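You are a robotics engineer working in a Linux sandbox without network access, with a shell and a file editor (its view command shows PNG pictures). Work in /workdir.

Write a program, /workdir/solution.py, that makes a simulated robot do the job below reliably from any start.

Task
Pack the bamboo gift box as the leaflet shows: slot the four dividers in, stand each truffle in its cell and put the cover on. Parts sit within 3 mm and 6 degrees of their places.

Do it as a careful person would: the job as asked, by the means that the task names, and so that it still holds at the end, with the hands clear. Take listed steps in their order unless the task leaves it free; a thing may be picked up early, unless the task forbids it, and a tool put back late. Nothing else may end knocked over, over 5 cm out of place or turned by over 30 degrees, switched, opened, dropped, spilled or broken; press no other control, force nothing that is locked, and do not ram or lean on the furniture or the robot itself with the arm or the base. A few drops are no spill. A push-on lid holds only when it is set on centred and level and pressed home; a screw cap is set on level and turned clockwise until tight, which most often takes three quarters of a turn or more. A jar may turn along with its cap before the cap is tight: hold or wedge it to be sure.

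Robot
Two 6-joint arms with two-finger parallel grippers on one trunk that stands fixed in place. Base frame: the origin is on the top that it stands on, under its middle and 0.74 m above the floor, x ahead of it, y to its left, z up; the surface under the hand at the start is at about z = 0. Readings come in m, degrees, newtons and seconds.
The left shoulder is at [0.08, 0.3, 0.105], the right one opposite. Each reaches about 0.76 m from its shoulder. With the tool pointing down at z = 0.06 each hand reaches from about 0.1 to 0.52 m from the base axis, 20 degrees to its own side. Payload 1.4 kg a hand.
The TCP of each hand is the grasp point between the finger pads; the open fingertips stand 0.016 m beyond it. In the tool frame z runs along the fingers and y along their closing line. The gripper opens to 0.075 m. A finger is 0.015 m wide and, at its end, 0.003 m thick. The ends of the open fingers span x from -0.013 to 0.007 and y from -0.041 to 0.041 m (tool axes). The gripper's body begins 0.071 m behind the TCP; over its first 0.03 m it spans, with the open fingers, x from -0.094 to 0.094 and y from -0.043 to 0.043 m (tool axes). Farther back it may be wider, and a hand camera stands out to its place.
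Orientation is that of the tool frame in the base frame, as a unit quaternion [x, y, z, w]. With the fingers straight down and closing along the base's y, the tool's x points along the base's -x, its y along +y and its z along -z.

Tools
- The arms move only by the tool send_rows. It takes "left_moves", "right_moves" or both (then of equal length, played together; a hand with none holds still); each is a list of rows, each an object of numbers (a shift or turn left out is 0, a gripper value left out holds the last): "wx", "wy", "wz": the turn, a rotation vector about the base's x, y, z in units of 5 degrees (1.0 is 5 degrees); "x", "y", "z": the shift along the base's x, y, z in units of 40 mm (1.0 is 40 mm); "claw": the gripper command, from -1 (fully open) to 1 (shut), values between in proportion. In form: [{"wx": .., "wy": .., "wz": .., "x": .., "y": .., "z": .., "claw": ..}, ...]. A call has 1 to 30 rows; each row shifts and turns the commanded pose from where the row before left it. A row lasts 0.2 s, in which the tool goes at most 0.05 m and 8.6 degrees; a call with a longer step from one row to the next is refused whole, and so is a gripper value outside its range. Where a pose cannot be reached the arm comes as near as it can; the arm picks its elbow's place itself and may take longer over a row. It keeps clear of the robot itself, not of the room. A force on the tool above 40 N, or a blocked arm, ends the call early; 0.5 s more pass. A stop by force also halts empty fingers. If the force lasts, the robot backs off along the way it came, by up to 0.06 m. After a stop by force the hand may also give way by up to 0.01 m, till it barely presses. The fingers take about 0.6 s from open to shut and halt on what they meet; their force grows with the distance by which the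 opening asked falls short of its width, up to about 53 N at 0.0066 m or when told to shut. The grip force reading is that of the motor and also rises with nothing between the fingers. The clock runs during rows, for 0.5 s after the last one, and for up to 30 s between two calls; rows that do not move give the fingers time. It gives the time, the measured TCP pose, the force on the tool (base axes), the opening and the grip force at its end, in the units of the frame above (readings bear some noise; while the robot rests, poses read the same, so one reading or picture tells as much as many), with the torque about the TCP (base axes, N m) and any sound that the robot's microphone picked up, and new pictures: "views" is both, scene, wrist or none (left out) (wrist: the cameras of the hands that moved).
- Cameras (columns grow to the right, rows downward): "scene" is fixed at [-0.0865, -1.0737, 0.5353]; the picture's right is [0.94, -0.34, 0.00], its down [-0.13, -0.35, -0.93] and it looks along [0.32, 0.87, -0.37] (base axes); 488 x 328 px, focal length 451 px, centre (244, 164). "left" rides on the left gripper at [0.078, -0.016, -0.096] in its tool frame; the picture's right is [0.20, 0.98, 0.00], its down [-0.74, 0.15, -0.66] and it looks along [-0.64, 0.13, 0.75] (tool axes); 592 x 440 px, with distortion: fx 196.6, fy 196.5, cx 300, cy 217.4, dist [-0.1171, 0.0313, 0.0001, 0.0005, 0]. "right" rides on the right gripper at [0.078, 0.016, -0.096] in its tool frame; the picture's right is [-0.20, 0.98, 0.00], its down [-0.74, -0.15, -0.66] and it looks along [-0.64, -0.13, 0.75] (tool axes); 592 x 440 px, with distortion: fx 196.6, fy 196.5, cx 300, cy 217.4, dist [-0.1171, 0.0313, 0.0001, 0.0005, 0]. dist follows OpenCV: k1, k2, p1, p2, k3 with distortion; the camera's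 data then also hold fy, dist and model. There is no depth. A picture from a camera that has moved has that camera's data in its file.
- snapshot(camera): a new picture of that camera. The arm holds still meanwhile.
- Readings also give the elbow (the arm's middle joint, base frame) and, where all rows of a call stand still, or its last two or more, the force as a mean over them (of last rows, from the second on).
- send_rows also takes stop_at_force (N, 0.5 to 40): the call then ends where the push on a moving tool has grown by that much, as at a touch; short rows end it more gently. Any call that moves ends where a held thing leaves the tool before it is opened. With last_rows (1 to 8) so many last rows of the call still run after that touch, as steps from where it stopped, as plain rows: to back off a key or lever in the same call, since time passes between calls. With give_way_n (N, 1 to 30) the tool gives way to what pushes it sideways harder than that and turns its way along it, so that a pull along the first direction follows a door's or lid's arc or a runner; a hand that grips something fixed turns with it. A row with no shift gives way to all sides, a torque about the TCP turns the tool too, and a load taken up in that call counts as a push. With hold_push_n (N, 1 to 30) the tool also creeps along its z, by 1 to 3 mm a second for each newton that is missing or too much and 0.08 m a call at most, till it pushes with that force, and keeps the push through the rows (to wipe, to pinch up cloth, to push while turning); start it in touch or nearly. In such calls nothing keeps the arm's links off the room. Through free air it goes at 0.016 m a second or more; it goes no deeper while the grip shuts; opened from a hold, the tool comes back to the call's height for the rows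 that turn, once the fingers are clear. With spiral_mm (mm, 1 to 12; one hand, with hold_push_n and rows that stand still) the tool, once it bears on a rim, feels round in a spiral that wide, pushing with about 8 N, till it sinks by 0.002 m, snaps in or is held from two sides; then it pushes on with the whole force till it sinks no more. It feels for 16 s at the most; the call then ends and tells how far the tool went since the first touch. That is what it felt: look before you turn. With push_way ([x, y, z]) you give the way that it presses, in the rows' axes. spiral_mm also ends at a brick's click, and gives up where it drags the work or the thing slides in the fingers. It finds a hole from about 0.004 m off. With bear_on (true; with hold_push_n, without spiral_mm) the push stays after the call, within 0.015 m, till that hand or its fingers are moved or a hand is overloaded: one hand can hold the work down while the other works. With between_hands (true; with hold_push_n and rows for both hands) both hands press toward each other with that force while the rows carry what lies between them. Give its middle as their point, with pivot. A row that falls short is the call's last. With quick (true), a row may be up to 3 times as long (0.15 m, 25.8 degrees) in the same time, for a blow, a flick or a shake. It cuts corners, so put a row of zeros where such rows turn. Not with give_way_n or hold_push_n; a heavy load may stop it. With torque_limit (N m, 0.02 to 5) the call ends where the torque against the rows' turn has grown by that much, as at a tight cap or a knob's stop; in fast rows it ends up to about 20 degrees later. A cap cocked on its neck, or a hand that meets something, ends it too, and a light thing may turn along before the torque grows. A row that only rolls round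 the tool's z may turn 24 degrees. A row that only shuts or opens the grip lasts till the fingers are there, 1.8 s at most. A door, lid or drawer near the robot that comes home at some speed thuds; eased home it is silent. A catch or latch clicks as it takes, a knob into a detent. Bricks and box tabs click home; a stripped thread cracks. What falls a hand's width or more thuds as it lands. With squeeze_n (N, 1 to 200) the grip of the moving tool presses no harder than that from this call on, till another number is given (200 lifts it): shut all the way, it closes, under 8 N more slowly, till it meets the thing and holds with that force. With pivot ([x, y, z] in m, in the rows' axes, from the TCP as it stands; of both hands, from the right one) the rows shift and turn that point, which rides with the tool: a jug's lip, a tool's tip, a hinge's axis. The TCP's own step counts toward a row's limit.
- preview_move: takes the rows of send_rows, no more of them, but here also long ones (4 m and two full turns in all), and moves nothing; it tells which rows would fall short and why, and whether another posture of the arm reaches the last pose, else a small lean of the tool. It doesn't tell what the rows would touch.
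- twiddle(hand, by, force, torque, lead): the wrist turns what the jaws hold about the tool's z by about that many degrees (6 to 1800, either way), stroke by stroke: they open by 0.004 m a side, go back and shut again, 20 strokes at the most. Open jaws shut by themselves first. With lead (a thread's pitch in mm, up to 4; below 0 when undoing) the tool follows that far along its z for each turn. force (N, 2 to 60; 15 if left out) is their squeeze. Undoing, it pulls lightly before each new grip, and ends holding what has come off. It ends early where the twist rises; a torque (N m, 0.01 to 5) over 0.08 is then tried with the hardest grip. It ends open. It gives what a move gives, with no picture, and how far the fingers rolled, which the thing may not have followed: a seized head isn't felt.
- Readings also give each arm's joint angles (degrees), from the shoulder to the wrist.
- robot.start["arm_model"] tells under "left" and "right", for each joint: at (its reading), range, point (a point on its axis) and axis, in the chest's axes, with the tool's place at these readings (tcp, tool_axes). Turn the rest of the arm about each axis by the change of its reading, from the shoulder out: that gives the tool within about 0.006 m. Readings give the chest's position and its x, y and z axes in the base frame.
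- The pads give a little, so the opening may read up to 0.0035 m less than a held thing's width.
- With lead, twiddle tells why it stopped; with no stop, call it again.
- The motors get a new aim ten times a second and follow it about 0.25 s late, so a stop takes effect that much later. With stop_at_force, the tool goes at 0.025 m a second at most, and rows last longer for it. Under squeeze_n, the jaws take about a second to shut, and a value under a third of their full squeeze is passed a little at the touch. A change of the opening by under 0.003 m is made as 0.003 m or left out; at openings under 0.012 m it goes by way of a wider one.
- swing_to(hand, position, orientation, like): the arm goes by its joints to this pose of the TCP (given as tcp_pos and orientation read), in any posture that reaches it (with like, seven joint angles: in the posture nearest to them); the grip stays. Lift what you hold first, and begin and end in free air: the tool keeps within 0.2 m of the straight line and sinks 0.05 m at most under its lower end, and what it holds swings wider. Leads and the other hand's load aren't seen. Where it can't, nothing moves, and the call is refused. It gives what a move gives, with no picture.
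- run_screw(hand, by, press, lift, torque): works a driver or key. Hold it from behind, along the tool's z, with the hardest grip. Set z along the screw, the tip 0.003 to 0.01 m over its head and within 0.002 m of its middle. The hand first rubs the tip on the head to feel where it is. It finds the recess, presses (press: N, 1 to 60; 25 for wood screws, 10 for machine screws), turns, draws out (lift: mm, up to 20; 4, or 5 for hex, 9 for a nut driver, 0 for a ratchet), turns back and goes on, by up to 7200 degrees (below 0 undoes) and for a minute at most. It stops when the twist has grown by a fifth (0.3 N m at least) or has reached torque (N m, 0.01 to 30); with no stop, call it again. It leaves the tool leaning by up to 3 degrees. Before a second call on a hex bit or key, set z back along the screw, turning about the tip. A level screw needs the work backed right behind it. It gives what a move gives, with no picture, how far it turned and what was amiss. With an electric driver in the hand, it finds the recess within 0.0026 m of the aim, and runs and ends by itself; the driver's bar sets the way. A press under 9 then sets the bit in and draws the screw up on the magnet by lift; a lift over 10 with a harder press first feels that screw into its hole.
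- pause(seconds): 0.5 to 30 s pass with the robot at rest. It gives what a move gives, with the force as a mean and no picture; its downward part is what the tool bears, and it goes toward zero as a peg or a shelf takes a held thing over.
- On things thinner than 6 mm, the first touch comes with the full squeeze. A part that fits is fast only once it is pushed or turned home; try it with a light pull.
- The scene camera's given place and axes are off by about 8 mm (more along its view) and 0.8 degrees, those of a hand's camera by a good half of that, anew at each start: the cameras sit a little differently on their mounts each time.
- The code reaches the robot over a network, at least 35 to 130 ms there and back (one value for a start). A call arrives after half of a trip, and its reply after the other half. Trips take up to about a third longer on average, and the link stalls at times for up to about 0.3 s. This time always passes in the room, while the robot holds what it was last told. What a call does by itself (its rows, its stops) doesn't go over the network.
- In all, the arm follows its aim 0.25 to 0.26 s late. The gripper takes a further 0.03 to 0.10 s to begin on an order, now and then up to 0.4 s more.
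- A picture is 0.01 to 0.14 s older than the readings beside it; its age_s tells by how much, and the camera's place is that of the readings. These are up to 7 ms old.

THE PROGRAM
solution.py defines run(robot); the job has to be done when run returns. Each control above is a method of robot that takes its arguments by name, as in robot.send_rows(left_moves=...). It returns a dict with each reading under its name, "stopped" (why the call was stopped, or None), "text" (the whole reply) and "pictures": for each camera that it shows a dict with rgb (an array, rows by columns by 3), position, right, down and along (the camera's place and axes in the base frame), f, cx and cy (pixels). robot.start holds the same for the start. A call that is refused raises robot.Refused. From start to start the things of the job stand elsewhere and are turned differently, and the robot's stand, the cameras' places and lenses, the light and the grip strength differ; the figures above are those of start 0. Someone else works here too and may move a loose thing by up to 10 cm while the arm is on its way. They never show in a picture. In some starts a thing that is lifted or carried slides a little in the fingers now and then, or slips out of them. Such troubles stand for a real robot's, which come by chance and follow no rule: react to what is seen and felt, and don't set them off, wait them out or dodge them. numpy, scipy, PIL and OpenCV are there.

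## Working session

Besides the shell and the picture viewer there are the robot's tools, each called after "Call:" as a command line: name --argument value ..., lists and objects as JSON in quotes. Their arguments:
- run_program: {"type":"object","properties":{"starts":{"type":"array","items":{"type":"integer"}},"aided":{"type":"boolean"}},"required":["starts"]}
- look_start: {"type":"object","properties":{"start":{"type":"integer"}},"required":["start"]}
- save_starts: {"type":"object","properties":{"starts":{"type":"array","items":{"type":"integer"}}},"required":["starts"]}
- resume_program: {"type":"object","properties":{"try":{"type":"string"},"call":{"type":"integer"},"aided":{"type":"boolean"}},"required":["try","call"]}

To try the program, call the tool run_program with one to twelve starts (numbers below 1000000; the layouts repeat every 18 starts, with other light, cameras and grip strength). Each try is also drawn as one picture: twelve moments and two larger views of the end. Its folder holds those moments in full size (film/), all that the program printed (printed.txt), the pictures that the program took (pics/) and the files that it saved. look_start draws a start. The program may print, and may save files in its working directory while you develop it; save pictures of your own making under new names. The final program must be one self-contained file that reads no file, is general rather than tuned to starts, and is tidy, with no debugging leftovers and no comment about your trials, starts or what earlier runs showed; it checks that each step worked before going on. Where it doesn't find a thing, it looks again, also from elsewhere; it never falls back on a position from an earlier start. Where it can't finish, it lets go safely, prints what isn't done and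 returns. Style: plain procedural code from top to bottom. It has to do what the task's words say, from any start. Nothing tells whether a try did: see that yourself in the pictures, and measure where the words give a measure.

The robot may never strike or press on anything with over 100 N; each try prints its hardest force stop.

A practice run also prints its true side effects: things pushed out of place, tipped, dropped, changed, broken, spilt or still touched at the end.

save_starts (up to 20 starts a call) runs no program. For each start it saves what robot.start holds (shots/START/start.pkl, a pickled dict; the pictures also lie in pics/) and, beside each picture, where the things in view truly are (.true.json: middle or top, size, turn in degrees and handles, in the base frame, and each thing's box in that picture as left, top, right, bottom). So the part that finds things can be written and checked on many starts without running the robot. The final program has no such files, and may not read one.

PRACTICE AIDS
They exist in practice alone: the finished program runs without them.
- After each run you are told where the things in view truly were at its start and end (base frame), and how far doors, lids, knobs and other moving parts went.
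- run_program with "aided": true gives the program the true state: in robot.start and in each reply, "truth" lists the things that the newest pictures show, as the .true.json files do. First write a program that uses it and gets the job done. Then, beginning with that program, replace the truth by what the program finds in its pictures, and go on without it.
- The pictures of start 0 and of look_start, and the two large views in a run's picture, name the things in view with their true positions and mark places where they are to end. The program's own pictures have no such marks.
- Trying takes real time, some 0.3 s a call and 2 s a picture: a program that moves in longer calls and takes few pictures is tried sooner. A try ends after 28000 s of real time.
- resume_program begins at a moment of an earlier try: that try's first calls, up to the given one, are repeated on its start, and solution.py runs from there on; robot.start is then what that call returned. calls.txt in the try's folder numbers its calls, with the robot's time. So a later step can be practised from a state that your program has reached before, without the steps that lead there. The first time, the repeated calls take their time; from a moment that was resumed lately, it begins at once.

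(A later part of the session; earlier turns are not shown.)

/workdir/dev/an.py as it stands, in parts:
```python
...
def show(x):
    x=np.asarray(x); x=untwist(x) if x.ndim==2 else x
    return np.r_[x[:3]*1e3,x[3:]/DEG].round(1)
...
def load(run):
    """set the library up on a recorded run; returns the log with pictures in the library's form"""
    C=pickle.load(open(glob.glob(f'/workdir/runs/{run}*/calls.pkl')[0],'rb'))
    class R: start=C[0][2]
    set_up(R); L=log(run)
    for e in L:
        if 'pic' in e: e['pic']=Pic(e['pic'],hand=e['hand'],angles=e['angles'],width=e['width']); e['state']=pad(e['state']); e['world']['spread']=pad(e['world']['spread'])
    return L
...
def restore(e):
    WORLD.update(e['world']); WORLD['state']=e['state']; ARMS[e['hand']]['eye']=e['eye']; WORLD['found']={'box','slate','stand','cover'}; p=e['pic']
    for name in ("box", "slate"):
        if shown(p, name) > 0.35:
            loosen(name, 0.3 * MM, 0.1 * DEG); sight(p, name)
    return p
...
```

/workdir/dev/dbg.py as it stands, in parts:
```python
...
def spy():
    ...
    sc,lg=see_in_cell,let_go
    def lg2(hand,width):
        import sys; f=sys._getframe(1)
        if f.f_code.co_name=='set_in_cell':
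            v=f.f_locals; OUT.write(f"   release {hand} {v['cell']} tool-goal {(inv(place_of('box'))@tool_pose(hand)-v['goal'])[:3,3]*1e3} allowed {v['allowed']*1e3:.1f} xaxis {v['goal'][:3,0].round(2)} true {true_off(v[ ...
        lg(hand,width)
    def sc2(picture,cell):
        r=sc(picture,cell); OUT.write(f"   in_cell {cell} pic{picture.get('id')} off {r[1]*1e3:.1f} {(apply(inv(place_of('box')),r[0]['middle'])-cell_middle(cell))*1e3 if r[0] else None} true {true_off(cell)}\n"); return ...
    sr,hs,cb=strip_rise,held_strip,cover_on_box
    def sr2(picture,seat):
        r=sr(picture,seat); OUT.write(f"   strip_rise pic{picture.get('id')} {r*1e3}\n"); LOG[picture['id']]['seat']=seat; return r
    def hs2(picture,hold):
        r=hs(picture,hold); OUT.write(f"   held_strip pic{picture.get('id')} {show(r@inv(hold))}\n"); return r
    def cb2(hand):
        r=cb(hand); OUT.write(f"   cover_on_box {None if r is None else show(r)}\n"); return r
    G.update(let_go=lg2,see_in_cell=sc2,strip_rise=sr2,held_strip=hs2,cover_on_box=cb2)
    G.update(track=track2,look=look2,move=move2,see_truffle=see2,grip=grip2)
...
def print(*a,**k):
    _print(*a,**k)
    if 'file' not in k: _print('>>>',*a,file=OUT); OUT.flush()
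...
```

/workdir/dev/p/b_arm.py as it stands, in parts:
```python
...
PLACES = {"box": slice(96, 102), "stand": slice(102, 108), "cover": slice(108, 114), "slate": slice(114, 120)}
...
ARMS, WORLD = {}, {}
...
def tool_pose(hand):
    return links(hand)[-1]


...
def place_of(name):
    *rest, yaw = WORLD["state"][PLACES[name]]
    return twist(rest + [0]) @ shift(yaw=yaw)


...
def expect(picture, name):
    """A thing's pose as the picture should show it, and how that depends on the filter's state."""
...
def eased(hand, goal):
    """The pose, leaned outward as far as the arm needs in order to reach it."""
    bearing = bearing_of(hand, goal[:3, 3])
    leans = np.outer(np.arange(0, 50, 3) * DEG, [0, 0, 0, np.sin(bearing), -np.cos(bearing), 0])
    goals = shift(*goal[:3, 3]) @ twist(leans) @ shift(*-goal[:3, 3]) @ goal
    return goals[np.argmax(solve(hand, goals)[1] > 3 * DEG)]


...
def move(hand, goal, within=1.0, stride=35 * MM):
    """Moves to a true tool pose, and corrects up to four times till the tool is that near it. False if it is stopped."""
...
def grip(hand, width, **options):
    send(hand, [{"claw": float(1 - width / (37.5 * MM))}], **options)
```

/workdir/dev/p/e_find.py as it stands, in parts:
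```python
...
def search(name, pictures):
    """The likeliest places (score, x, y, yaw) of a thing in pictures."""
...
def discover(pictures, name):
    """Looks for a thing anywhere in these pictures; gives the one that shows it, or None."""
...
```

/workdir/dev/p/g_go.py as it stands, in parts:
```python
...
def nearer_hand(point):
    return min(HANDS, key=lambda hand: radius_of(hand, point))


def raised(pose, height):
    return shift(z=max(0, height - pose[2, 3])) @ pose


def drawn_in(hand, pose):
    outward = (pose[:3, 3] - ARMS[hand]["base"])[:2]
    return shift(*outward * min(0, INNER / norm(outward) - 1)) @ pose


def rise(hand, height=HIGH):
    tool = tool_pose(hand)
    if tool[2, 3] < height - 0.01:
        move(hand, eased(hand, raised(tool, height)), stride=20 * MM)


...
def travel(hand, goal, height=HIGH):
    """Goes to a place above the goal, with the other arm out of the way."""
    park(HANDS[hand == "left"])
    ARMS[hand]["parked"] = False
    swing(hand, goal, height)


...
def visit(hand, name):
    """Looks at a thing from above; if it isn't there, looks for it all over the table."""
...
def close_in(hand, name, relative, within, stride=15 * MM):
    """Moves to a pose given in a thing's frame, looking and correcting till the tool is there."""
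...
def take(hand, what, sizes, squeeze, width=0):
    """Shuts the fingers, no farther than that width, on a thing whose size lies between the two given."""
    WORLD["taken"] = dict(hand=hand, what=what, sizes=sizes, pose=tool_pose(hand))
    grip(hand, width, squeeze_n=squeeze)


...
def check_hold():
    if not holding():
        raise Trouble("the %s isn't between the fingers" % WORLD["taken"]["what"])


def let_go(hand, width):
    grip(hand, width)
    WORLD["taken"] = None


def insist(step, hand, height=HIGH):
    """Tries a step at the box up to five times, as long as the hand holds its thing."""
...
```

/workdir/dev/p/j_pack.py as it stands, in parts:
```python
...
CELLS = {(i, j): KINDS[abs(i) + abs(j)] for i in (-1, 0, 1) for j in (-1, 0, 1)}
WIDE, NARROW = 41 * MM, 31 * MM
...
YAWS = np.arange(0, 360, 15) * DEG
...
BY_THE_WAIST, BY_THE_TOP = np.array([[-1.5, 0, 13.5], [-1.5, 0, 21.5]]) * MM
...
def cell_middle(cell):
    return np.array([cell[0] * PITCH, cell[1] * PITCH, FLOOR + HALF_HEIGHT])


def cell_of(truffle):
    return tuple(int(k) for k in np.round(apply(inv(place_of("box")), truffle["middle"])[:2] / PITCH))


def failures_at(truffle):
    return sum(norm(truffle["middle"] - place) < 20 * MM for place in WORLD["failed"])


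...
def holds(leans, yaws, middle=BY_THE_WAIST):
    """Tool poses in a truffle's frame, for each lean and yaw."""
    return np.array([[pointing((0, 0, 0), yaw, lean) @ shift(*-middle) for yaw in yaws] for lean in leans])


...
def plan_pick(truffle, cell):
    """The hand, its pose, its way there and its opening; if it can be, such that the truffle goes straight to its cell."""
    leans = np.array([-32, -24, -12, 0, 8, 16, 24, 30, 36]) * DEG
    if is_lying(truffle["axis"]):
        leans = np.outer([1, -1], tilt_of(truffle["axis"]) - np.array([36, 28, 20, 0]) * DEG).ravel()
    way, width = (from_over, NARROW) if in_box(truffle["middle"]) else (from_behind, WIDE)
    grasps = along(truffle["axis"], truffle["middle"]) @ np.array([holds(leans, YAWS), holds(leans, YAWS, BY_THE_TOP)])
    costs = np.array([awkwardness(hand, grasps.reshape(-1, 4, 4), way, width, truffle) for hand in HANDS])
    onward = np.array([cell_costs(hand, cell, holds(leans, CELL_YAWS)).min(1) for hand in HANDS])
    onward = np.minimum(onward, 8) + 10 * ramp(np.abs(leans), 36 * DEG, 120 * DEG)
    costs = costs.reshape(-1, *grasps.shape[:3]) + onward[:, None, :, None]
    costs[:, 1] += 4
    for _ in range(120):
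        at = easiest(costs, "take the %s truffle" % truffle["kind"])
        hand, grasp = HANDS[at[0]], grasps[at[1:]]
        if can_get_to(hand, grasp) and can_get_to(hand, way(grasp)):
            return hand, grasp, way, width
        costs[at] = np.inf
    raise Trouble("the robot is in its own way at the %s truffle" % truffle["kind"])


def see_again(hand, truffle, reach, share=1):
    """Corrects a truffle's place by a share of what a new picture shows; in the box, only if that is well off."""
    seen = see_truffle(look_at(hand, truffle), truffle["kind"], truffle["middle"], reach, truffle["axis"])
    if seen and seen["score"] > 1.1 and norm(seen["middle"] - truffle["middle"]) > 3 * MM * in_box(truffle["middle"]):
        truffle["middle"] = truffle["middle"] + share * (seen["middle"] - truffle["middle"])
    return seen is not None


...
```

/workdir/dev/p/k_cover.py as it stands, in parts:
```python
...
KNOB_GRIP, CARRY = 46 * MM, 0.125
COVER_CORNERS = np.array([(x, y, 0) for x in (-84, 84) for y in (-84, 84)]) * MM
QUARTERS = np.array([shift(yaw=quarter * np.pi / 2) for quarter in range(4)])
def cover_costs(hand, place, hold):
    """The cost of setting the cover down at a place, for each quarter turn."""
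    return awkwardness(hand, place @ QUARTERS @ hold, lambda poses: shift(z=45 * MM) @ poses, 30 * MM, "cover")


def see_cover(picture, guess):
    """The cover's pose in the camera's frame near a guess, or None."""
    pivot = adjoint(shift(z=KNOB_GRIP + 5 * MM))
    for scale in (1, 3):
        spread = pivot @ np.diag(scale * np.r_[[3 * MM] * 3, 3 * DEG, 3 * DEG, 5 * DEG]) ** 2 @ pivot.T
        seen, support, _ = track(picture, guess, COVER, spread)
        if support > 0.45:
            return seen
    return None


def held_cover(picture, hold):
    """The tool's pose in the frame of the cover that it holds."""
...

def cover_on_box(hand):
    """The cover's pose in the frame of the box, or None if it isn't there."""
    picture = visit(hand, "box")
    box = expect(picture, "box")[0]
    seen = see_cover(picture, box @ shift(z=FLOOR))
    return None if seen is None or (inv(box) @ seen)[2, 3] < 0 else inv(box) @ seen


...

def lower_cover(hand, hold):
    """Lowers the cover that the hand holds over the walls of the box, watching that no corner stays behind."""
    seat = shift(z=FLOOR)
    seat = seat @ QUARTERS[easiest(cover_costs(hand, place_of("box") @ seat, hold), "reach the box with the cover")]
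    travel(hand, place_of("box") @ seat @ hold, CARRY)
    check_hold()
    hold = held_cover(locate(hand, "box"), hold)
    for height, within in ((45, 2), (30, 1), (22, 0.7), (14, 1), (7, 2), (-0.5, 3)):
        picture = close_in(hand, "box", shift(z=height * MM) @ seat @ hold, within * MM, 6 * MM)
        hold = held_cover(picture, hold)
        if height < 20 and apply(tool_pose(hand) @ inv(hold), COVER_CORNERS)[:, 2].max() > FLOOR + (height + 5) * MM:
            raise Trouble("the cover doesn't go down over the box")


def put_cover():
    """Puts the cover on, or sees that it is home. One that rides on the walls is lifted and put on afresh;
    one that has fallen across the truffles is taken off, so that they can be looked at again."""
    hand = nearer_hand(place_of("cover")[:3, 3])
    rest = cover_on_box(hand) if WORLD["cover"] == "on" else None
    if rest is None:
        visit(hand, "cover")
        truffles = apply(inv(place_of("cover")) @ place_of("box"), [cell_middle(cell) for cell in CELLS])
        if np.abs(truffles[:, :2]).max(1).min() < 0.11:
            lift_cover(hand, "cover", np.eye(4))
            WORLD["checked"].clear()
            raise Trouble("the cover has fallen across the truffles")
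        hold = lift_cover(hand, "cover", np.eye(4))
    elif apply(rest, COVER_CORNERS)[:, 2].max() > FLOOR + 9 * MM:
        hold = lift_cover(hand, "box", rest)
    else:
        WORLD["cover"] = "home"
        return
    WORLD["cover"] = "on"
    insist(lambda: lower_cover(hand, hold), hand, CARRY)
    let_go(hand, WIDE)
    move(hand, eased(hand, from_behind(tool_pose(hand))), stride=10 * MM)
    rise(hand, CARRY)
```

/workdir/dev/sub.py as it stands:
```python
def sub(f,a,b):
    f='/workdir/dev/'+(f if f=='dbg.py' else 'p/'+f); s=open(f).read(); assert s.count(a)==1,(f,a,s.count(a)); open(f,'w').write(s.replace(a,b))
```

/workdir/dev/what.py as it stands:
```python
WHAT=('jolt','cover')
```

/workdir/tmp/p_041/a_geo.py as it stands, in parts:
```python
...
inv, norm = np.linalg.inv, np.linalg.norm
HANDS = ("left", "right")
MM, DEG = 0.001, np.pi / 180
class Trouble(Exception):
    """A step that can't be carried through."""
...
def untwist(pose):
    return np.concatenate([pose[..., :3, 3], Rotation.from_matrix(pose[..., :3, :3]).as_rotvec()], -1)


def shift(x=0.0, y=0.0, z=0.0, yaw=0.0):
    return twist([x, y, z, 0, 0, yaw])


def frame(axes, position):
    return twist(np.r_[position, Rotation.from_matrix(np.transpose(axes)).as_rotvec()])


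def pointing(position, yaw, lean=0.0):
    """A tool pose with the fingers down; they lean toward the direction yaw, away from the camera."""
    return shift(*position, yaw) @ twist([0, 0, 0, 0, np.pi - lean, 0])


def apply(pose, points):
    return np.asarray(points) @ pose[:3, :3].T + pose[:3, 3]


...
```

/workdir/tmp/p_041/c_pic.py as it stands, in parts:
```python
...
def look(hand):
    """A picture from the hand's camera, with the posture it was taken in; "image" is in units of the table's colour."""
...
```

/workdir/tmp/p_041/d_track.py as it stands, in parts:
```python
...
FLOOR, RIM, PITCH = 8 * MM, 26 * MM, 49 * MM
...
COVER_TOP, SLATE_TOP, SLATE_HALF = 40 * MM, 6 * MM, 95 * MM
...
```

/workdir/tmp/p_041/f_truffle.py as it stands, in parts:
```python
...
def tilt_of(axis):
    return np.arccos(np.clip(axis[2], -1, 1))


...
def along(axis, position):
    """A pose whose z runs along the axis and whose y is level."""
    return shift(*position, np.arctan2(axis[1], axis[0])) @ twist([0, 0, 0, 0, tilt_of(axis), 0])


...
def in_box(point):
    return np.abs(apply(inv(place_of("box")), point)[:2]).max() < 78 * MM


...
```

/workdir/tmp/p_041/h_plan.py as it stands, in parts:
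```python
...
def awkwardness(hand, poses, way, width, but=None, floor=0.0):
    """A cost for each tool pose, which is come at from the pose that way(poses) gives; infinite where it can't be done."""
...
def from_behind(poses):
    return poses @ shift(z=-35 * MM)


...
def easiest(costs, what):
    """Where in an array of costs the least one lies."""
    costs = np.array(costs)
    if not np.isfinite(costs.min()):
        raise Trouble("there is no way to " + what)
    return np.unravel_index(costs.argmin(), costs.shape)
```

View /workdir/tmp/m.png

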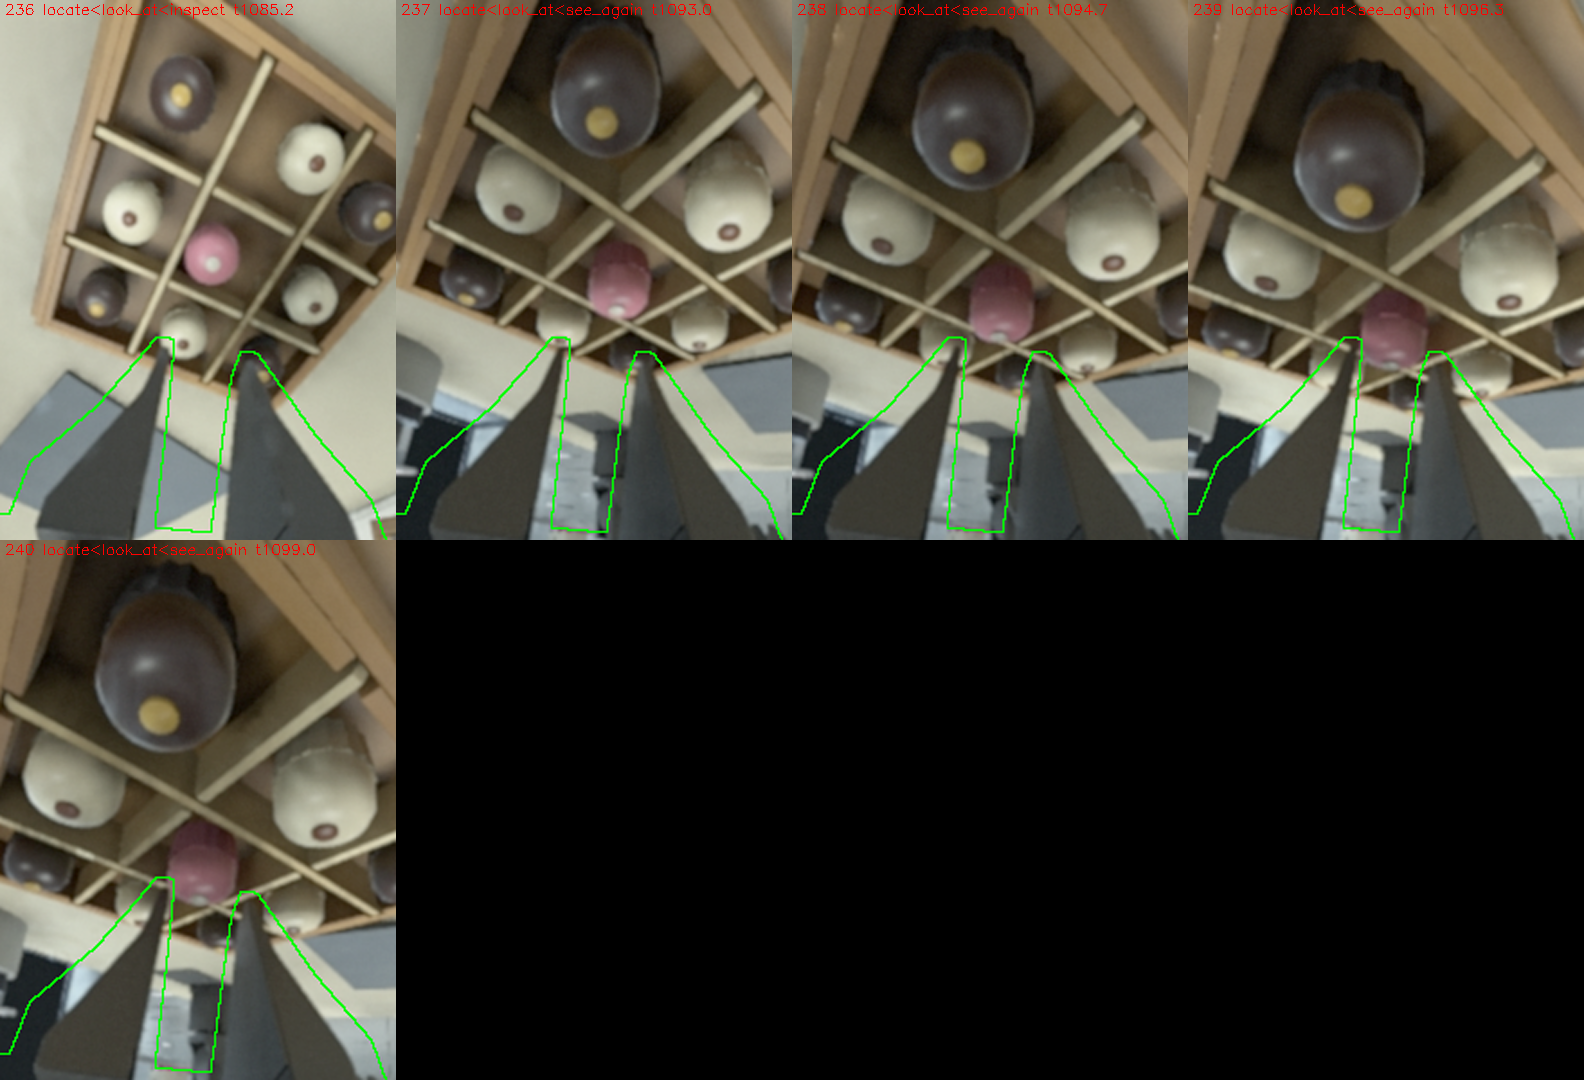

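```bash
cd /workdir/dev; cat > /tmp/ed.py <<'EOF'
from sub import sub
sub('j_pack.py', '''    way, width = (from_over, NARROW) if in_box(truffle["middle"]) else (from_behind, WIDE)
    grasps = along(truffle["axis"], truffle["middle"]) @ np.array([holds(leans, YAWS), holds(leans, YAWS, BY_THE_TOP)])
    costs = np.array([awkwardness(hand, grasps.reshape(-1, 4, 4), way, width, truffle) for hand in HANDS])
''', '''    aim, way, width, spare = truffle["middle"], from_behind, WIDE, 0
    if in_box(aim):
        local = apply(inv(place_of("box")), aim)
        aim = apply(place_of("box"), local + np.clip(cell_middle(cell_of(truffle)) - local, -1.5 * MM, 1.5 * MM))
        way, width, spare = from_over, NARROW, 3 * MM
    grasps = along(truffle["axis"], aim) @ np.array([holds(leans, YAWS), holds(leans, YAWS, BY_THE_TOP)])
    costs = np.array([awkwardness(hand, grasps.reshape(-1, 4, 4), way, width + spare, truffle) for hand in HANDS])
''')
sub('j_pack.py', '''    costs[:, 1] += 4
''', '''    costs[:, 1] += -4 if failures_at(truffle) % 4 == 3 else 4
''')
sub('j_pack.py', '''    """The hand, its pose, its way there and its opening; if it can be, such that the truffle goes straight to its cell."""
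''', '''    """The hand, its pose, its way there and its opening; if it can be, such that the truffle goes straight to its cell.
    It is taken by its top only where there is no room round its waist, or where that has failed."""
''')
sub('j_pack.py', '''    """Corrects a truffle's place by a share of what a new picture shows; in the box, only if that is well off."""
''', '''    """Whether a new picture still shows the truffle. On the table, its place is corrected by a share of what that shows."""
''')
sub('j_pack.py', '''    if seen and seen["score"] > 1.1 and norm(seen["middle"] - truffle["middle"]) > 3 * MM * in_box(truffle["middle"]):
''', '''    if seen and in_box(truffle["middle"]):
        return norm(seen["middle"] - truffle["middle"]) < 5 * MM
    if seen and seen["score"] > 1.1:
''')
s=open('p/k_cover.py').read()
a=s.index('def cover_on_box'); b=s.index('def lower_cover'); c=s.index('def put_cover')
s=s[:a]+'''def cover_is_home(hand):
    """Whether all corners of the cover are down on the ledge of the box."""
    picture = visit(hand, "box")
    seat = expect(picture, "box")[0] @ shift(z=FLOOR)
    seen = see_cover(picture, seat)
    return seen is not None and np.abs(apply(inv(seat) @ seen, COVER_CORNERS) - COVER_CORNERS).max() < 9 * MM


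def lift_cover(hand):
    """Takes the cover by its knob, and gives the tool's pose in its frame. After trouble it goes back to its first place."""
    first, seat = WORLD.setdefault("cover_place", place_of("cover")), place_of("box") @ shift(z=FLOOR)
    options = np.array([pointing((0, 0, KNOB_GRIP), yaw, lean * DEG) @ shift(z=-16 * MM)
                        for lean in (0, 10, 18, 24, 30, 36) for yaw in YAWS])
    costs = awkwardness(hand, place_of("cover") @ options, from_behind, WIDE, "cover", COVER_TOP)
    for k in np.flatnonzero(np.isfinite(costs)):
        costs[k] += cover_costs(hand, seat, options[k]).min()
        if WORLD["cover"] != "off":
            costs[k] += min(cover_costs(hand, first, options[k]).min(), 20)
    hold = options[easiest(costs, "carry the cover to the box")]
    travel(hand, place_of("cover") @ from_behind(hold), 0.11)
    grip(hand, WIDE)
    close_in(hand, "cover", from_behind(hold), 2 * MM)
    close_in(hand, "cover", hold, 1.2 * MM, 6 * MM)
    take(hand, "cover", (8 * MM, 26 * MM), 25)
    check_hold()
    height = CARRY + place_of("cover")[2, 3] / 2
    WORLD["cover"], WORLD["state"][PLACES["cover"]] = "lifted", untwist(first)
    WORLD["taken"]["pose"] = first @ QUARTERS[cover_costs(hand, first, hold).argmin()] @ hold
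    level = raised(tool_pose(hand), height)
    rise(hand, height)
    check_hold()
    move(hand, eased(hand, drawn_in(hand, level)), stride=25 * MM)
    return held_cover(look(hand), hold)


'''+s[b:c]+'''def put_cover():
    """Puts the cover on, or sees that it is home. One that lies across the box is taken off, to look at the truffles again."""
    hand = nearer_hand(WORLD.get("cover_place", place_of("cover"))[:3, 3])
    if WORLD["cover"] == "on" and cover_is_home(hand):
        WORLD["cover"] = "home"
        return
    visit(hand, "cover")
    truffles = apply(inv(place_of("cover")) @ place_of("box"), [cell_middle(cell) for cell in CELLS])
    hold = lift_cover(hand)
    if np.abs(truffles[:, :2]).max(1).min() < 0.11:
        WORLD["checked"].clear()
        raise Trouble("the cover lay across the box")
    WORLD["cover"] = "on"
    insist(lambda: lower_cover(hand, hold), hand, CARRY)
    let_go(hand, WIDE)
    move(hand, eased(hand, from_behind(tool_pose(hand))), stride=10 * MM)
    rise(hand, CARRY)
'''
open('p/k_cover.py','w').write(s)
s=open('dbg.py').read()
s=s.replace("sr,hs,cb=strip_rise,held_strip,cover_on_box","sr,hs,cb=strip_rise,held_strip,cover_is_home").replace("cover_on_box {None if r is None else show(r)}","cover_is_home {r}").replace("cover_on_box=cb2","cover_is_home=cb2")
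open('dbg.py','w').write(s)
EOF
PYTHONPATH=. python /tmp/ed.py; cd ..; cat > tmp/t11.py <<'EOF'
exec(open('/workdir/dev/an.py').read())
tr=track
def track(picture,guess,blocks,spread):
    r=tr(picture,guess,blocks,spread)
    if len(blocks)==4: S.append(round(r[1],2))
    return r
for a in sys.argv[1:]:
    run,k=(a+':-1').split(':')[:2]
    L=load(run); e=L[int(k)]; S=[]; WORLD['cover']='on'; p=restore(e)
    ok=discover([p],'cover') is not None
    T=[t for t in e['truth'] or [] if 'cover' in t['name']]
    print(a,ok,S,[round(float(s[0]),2) for s in search('cover',[p])],show(inv(place_of('box'))@place_of('cover'))[:3],'tilt %.1f'%(tilt_of(place_of('cover')[:3,2])/DEG),'err',(apply(place_of('cover'),[0,0,.03])-T[0]['centre'])*1e3 if T else None)
EOF
python tmp/t11.py 044_start21:221 044_start21:224 044_start21:227 044_start19 044_start24 043_start9 043_start27 043_start30 041_start12 041_start13 041_start14 041_start15 041_start16 041_start17 040_start6 040_start8
```

```text
044_start21:221 True [np.float64(0.83)] [0.36, 0.31, 0.25] [26.2 27.4 20. ] tilt 10.9 err [ 9.7  1.9 -1.5]
044_start21:224 True [np.float64(0.82)] [0.37, 0.31, 0.24] [26.4 27.4 20.3] tilt 10.8 err [ 8.7  2.9 -1.2]
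044_start21:227 True [np.float64(0.84)] [0.37, 0.28, 0.25] [26.6 27.4 20.3] tilt 10.8 err [ 9.4  3.5 -1.3]
044_start19 True [np.float64(0.9)] [0.4, 0.2, 0.19] [-0.7  0.4  6.2] tilt 0.2 err [ 0.5  4.7 -3.8]
044_start24 True [np.float64(0.89)] [0.42, 0.22, 0.19] [-0.4 -0.3  7. ] tilt 0.7 err [-3.4 -0.7 -1. ]
043_start9 True [np.float64(0.66), np.float64(0.66)] [0.3, 0.16, 0.16] [-2.7 -1.8 10.9] tilt 1.7 err [ 5.  -1.9  2.9]
043_start27 True [np.float64(0.83)] [0.3, 0.16, 0.16] [-1.8  1.   7.5] tilt 1.9 err [ 9.1 -1.1 -0.5]
043_start30 True [np.float64(0.89)] [0.32, 0.17, 0.17] [ 0.9 -0.7  6. ] tilt 0.1 err [-16.3   9.2  -2. ]
041_start12 True [np.float64(0.87)] [0.32, 0.17, 0.16] [-0.9 -0.2  6. ] tilt 0.2 err [-18.3   9.   -2. ]
041_start13 True [np.float64(0.86)] [0.3, 0.15, 0.15] [-1.4  0.3  7.1] tilt 1.3 err [-4.8 -5.9 -0.9]
041_start14 True [np.float64(0.81)] [0.31, 0.18, 0.17] [ 0.4 -0.7  6.1] tilt 0.1 err [-7.4  1.8 -1.9]
041_start15 True [np.float64(0.85)] [0.46, 0.25, 0.25] [1.1 0.1 6.6] tilt 0.4 err [-12.4  -2.   -1.4]
041_start16 True [np.float64(0.78)] [0.37, 0.18, 0.17] [-1.2  0.1  6.6] tilt 0.8 err [-2.6  0.6 -3.4]
041_start17 True [np.float64(0.63), np.float64(0.63)] [0.47, 0.23, 0.21] [2.1 1.1 4.2] tilt 2.1 err [ 9.2  2.  -3.8]
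040_start6 True [np.float64(0.65), np.float64(0.65)] [0.41, 0.23, 0.21] [-1.2  0.3  6. ] tilt 0.3 err [-1.3 -2.2 -2. ]
040_start8 True [np.float64(0.66), np.float64(0.67)] [0.32, 0.2, 0.17] [0.6 1.1 4.2] tilt 3.6 err [-10.4   0.7  -3.9]
```

```bash
cd /workdir; sed -i 's/if support > 0.45:/if support > 0.52:/' dev/p/k_cover.py; awk '/INJECT jolt box 40/{f=1} f' runs/044_start24/trace.txt | grep -vE 'track n|swing' | cut -c1-150 | awk '/strip_rise|>>>|held_strip|level_strip|close_in|grip/ || (/slot_in/ && NR%4==0)' | head -90; cat tmp/t9.py
```

```text
>>> INJECT jolt box 40 18
t216.6 c164 close_in left x2 to [341.3  68.1  66. ] miss [ 0.1  0.7 -0.8 -0.1 -0.1  0. ] F[3.5, -4.3, -1.2] w2.2/57.8  
t217.8 c166 close_in left x1 to [341.8  68.   66. ] miss [ 0.8 -0.1  0.5 -0.1 -0.  -0. ] F[-2.4, 0.9, -2.3] w2.2/57.8  
   held_strip pic46 [ 0.8 -0.2  0.   0.   0.   0.1]
t220.4 c169 close_in left x2 to [341.5  67.3  53. ] miss [-0.5 -0.1  0.8 -0.   0.  -0.1] F[-1.2, 1.6, -0.3] w2.2/57.6  
t223.7 c173 slot_in left x1 to [341.8  68.   49.7] miss [-1.3  0.5 -1.3 -0.1 -0.2  0.2] F[-2.8, 0.8, -1.0] w2.2/58.1  
t228.0 c177 slot_in left x1 to [341.8  66.4  47.2] miss [ 1.9 -1.5  0.9  0.3  0.2  0.1] F[-4.8, 4.4, -0.8] w2.2/57.7  
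t232.6 c181 slot_in left x1 to [341.3  65.2  44.4] miss [-0.6  0.   1.4  0.2 -0.1 -0. ] F[-2.6, 3.4, 3.8] w2.2/57.9  
t236.9 c185 close_in left x1 to [341.3  67.2  40. ] miss [ 0.3 -0.5  0.2  0.1  0.3 -0. ] F[2.7, -3.0, 6.0] w2.2/58.3  
t241.1 c189 level_strip left x1 to [340.8  66.7  64. ] miss [-2.9  1.9 -1.9 -0.9 -0.8 -0.5] F[-3.4, 2.1, -2.8] w2.2/57.8  
t242.6 c190 level_strip left x1 to [352.8  66.7  64. ] miss [-2.1  1.5 -1.9 -0.6 -0.7 -0.3] F[-3.8, 4.6, -1.2] w2.2/58.0  
t244.0 c191 level_strip left x1 to [352.8  66.7  54. ] miss [-1.6  2.4  0.3 -0.2 -0.9 -0.1] F[2.3, -2.6, 5.9] w2.2/58.3  
t245.1 c192 level_strip left x1 to [352.8  66.7  50. ] miss [-1.8  1.9  0.1 -0.3 -0.6 -0.1] F[0.2, -2.0, 4.2] w2.2/58.1  
t246.3 c193 level_strip left x1 to [352.8  66.7  47. ] miss [-2.3  1.4  0.8 -0.3 -0.5  0.2] F[-3.2, 0.9, 3.0] w2.2/58.4  
t247.2 c194 level_strip left x1 to [352.8  66.7  45. ] miss [-2.2  1.3  1.6 -0.5 -0.4  0.2] F[1.7, -4.0, 9.7] w2.2/57.7  
t248.5 c195 level_strip left x1 to [352.8  66.7  43. ] miss [-2.2  1.5  3.1 -0.3 -0.3  0.2] F[1.9, -3.3, 13.7] w2.2/57.7  
>>> Trying again, as the divider doesn't go down into its slots
t257.5 c202 close_in left x2 to [341.   66.6  66. ] miss [ 0.5 -0.8  0.5  0.2  0.1 -0.1] F[0.9, 0.3, 0.6] w2.2/58.0  
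t258.7 c204 close_in left x1 to [340.5  66.8  66. ] miss [ 0.2  0.1  0.5 -0.1  0.1  0.1] F[1.6, -0.1, 1.6] w2.2/58.7  
   held_strip pic52 [ 1.  -0.2  0.   0.   0.   0.1]
t260.4 c206 close_in left x1 to [340.   65.9  53. ] miss [ 0.2 -0.3  0.1 -0.1  0.   0.2] F[0.4, 0.8, 2.0] w2.2/58.2  
t261.7 c208 slot_in left x1 to [340.   65.5  51. ] miss [ 0.7  0.3 -0.5 -0.   0.2  0. ] F[0.6, -0.9, 2.0] w2.2/58.2  
t265.5 c212 slot_in left x1 to [339.4  66.8  48.5] miss [-0.3 -0.3 -2.  -0.2 -0.   0. ] F[4.3, -4.1, 0.2] w2.2/57.4  
t269.3 c216 slot_in left x1 to [339.2  64.   45.8] miss [-0.1  0.1  0.7  0.2 -0.1  0.2] F[-3.2, 4.8, -0.3] w2.2/58.3  
t274.0 c220 slot_in left x1 to [338.8  65.   42.6] miss [ 0.1  0.1 -0.2  0.2 -0.4 -0.2] F[1.1, 2.1, -1.2] w2.2/58.3  
t275.9 c222 close_in left x1 to [340.   65.5  40. ] miss [ 0.3  0.6  0.6  0.2  0.  -0.1] F[1.5, 0.0, 1.7] w2.2/58.2  
t278.1 c225 slot_in left x1 to [340.4  66.3  36. ] miss [ 0.3  0.3  1.4 -0.1 -0.2  0. ] F[-1.2, 1.7, 1.8] w2.2/58.7  
t282.2 c228 grip left 15 -> 15.1 force 0.0
t284.0 c229 slot_in left x1 to [340.5  66.5  54.5] miss [ 0.4  0.6 -2.8 -0.1  0.1 -0.1] F[-0.1, -1.4, -2.7] w15.1/0.0  
   strip_rise pic55 [1.1 0.6]
t297.3 c236 grip left 19 -> 19.2 force 0.1
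t298.6 c237 close_in left x1 to [355.2 257.4  56. ] miss [ 0.6 -0.2  0.3  0.1  0.4 -0.3] F[0.5, -0.3, 0.9] w19.2/0.1  
t301.4 c240 close_in left x2 to [355.6 257.6  34. ] miss [ 0.6 -0.1 -0.5  0.   0.3  0.1] F[-3.4, -0.3, -0.5] w19.2/0.0  
t302.5 c242 close_in left x1 to [355.4 258.   34. ] miss [ 0.9 -0.2 -0.8 -0.   0.3  0. ] F[3.6, -1.3, 0.5] w19.2/0.0  
t303.6 c244 close_in left x1 to [355.3 258.3  34. ] miss [ 0.8  0.1 -0.1 -0.1  0.1  0. ] F[3.4, -2.1, -1.1] w19.2/0.0  
t304.8 c246 grip left 0 -> 2.2 force 58.0
t311.1 c251 close_in left x1 to [292.9  67.1  66. ] miss [ 0.6  0.3  0.7 -0.1  0.1  0.1] F[-0.2, -0.5, 1.5] w2.2/58.4  
   held_strip pic62 [ 1.  -0.2  0.   0.   0.   0.1]
t312.8 c253 close_in left x1 to [292.9  66.1  53. ] miss [ 0.2 -0.1 -0.   0.2  0.3  0.1] F[0.1, 0.2, 2.3] w2.2/58.4  
t316.0 c257 slot_in left x1 to [293.5  67.1  49.7] miss [-0.1 -1.   0.6  0.1 -0.2  0.2] F[-2.8, 1.8, -0.3] w2.2/57.6  
t320.1 c261 slot_in left x1 to [293.5  65.5  47.2] miss [ 0.2 -0.4  0.8  0.1 -0.2 -0.1] F[-2.9, 3.9, 1.1] w2.2/57.9  
t323.9 c265 slot_in left x1 to [293.   64.3  44.4] miss [-1.4  0.7  0.2 -0.1 -0.2  0.2] F[-2.9, 4.4, 2.3] w2.2/57.6  
t327.7 c269 close_in left x1 to [293.   66.3  40. ] miss [ 0.6  0.4  1.4 -0.1  0.  -0.1] F[0.6, 0.9, 7.4] w2.2/58.1  
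t329.0 c271 close_in left x1 to [292.1  65.5  40. ] miss [-0.5 -0.9  0.4  0.1 -0.1  0.1] F[1.7, -0.2, 7.2] w2.2/57.9  
t330.2 c273 close_in left x1 to [291.4  64.9  40. ] miss [-0.8 -1.1  0.5  0.3 -0.3  0.1] F[1.6, 0.9, 7.1] w2.2/58.1  
t333.5 c276 level_strip left x1 to [291.   64.9  64. ] miss [ 1.1  0.5 -5.2 -0.6 -0.3 -0.6] F[-0.8, -0.5, -3.3] w2.2/57.6  
t335.1 c277 level_strip left x1 to [303.   64.8  64. ] miss [ 0.7  1.  -1.3 -0.3 -0.3 -0.9] F[-3.5, 4.5, -1.3] w2.2/58.1  
t336.4 c278 level_strip left x1 to [303.   64.8  54. ] miss [ 0.1  1.3 -1.1 -0.1  0.   0.2] F[1.5, -3.3, 5.9] w2.2/57.7  
t337.4 c279 level_strip left x1 to [303.   64.8  50. ] miss [0.2 0.7 0.8 0.  0.2 0.2] F[-1.2, -1.1, 4.6] w2.2/57.7  
t338.3 c280 level_strip left x1 to [303.   64.8  47. ] miss [ 0.5  0.8  1.  -0.   0.3  0.2] F[-0.4, -3.8, 7.6] w2.2/58.3  
t339.3 c281 level_strip left x1 to [303.   64.8  45. ] miss [0.4 1.  2.2 0.1 0.1 0. ] F[-0.1, -2.0, 9.9] w2.2/57.9  
t340.4 c282 level_strip left x1 to [303.   64.8  43. ] miss [-0.   1.   3.2 -0.  -0.   0. ] F[-4.5, -1.6, 15.1] w2.2/57.7  
>>> Trying again, as the divider doesn't go down into its slots
t348.6 c288 close_in left x1 to [292.3  66.3  66. ] miss [-0.2  0.1  1.  -0.  -0.  -0.4] F[1.5, -0.9, 1.3] w2.2/58.0  
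   held_strip pic69 [ 0.8 -0.2  0.   0.   0.   0.1]
t351.3 c291 close_in left x2 to [292.1  65.5  53. ] miss [-0.7  0.3 -0.9 -0.1 -0.1  0. ] F[-0.7, 1.8, -0.1] w2.2/58.2  
t352.6 c293 slot_in left x1 to [291.7  65.8  51. ] miss [ 0.3 -0.7  0.6  0.   0.1  0.2] F[-1.8, 2.0, 0.0] w2.2/57.9  
t356.4 c297 slot_in left x1 to [291.1  67.1  48.5] miss [ 1.1  0.  -0.  -0.2 -0.1  0. ] F[1.4, -1.7, 1.0] w2.2/58.5  
t360.3 c301 slot_in left x1 to [290.9  64.3  45.8] miss [-0.9  0.   0.1 -0.   0.1 -0.1] F[-2.8, 3.5, -0.7] w2.2/57.6  
t364.6 c305 slot_in left x1 to [290.5  65.3  42.6] miss [-0.9 -0.1  0.4  0.2 -0.  -0.1] F[4.7, -3.5, 0.6] w2.2/58.1  
t366.5 c307 close_in left x1 to [291.7  65.8  40. ] miss [-0.  -0.2  0.7  0.1 -0.   0. ] F[0.0, 1.3, 1.3] w2.2/58.2  
t368.9 c310 slot_in left x1 to [292.2  66.5  36. ] miss [ 0.1 -0.2 -1.2 -0.  -0.   0.2] F[1.2, -3.5, 1.0] w2.2/57.6  
t372.0 c313 grip left 15 -> 15.1 force 0.1
t373.7 c314 slot_in left x1 to [292.   64.4  54.8] miss [ 0.1  0.6 -1.6 -0.3 -0.3 -0. ] F[1.2, 1.2, -2.1] w15.1/0.1  
   strip_rise pic72 [1.9 0.4]
t388.1 c324 grip right 41 -> 40.9 force 0.1
t396.7 c335 grip right 29 -> 29.0 force 0.1
t397.9 c336 grip right 26 -> 25.2 force 1.2
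t398.7 c337 grip right 28 -> 28.2 force 0.0
t399.9 c338 grip right 26 -> 24.6 force 1.6
t408.1 c343 close_in right x1 to [316.9  14.4  63.4] miss [ 1.3  0.3 -0.4 -0.1 -0.   0.2] F[1.8, 3.3, 0.9] w24.6/2.5  
t410.1 c345 close_in right x1 to [317.   15.   37.4] miss [-0.2  0.8  0.7 -0.1  0.   0. ] F[0.5, 1.1, 1.3] w24.6/2.5  
t414.3 c350 grip right 31 -> 30.6 force 0.1
t439.7 c362 grip right 41 -> 40.6 force 0.3
t447.3 c371 grip right 29 -> 28.6 force 0.0
t448.6 c372 grip right 26 -> 25.0 force 2.6
t455.8 c377 close_in right x1 to [268.1  63.1  63.7] miss [ 0.3  0.1 -1.6  0.1 -0.2  0.1] F[-0.6, -0.7, -2.3] w25.0/2.3  
t457.1 c379 close_in right x1 to [268.4  63.5  63.7] miss [ 0.2  0.2 -1.3  0.1 -0.1  0.2] F[-0.5, -1.3, -2.1] w25.0/2.7  
t459.2 c381 close_in right x1 to [268.6  63.6  37.7] miss [-0.1  0.3 -0.6 -0.1  0.  -0.1] F[2.3, 4.3, 0.1] w25.0/2.3  
t462.1 c385 close_in right x1 to [269.   64.   37.7] miss [-1.1 -0.4 -0.8  0.  -0.   0. ] F[-0.9, -2.3, -1.9] w25.0/3.4  
t466.0 c390 grip right 31 -> 31.0 force 0.1
t485.5 c401 grip left 31 -> 31.2 force 0.0
t493.1 c411 grip left 29 -> 28.2 force 0.1
t494.3 c412 grip left 31 -> 31.2 force 0.0
t495.1 c413 grip left 27 -> 27.1 force 0.1
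t496.4 c414 grip left 30 -> 30.1 force 0.1
t497.1 c415 grip left 27 -> 26.2 force 0.4
t498.5 c416 grip left 29 -> 29.3 force 0.0
t499.7 c417 grip left 27 -> 25.5 force 1.4
t501.0 c418 grip left 28 -> 28.5 force 0.0
exec(open('/workdir/dev/an.py').read())
import re
for run in sys.argv[1:]:
    L=load(run); T=open(glob.glob(f'/workdir/runs/{run}*')[0]+'/trace.txt').read(); out=[]
    for m in re.finditer(r'held_strip pic(\d+) \[(.*?)\](?s:(.*?))slot_in',T):
        k=int(re.findall(r'pic(\d+)',m[3])[-1]); e=L[k]; restore0(e); n=WORLD['slotted']
        b=[t for t in e['truth'] if 'gift' in t['name']][0]; d=max([t for t in e['truth'] if 'ivider' in t['name']],key=lambda t:t['centre'][2])
        B=shift(*b['centre'][:2],0,yaw_of(place_of('box'))); seat=B@shift(yaw=n//2*np.pi/2)@shift(0,(n%2-.5)*PITCH,RIM)
        if seat[:2,0]@e['tool'][:2,0]>0: seat=seat@shift(yaw=np.pi)
        h=np.array(m[2].split(),float)
        out.append(f"{n}: {(apply(inv(seat),d['centre'])*1e3-[0,0,12]).round(1)} t{d['tilt']} h{h[0]},{h[1]}")
    print(run[4:],*out,sep=' | ')
```

```bash
cd /workdir/dev; echo "WHAT=('truffle','cover')" > what.py; ./mk dbg inj what; python -c "import ast;ast.parse(open('/workdir/solution.py').read())"
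```

```text
(no output)
```

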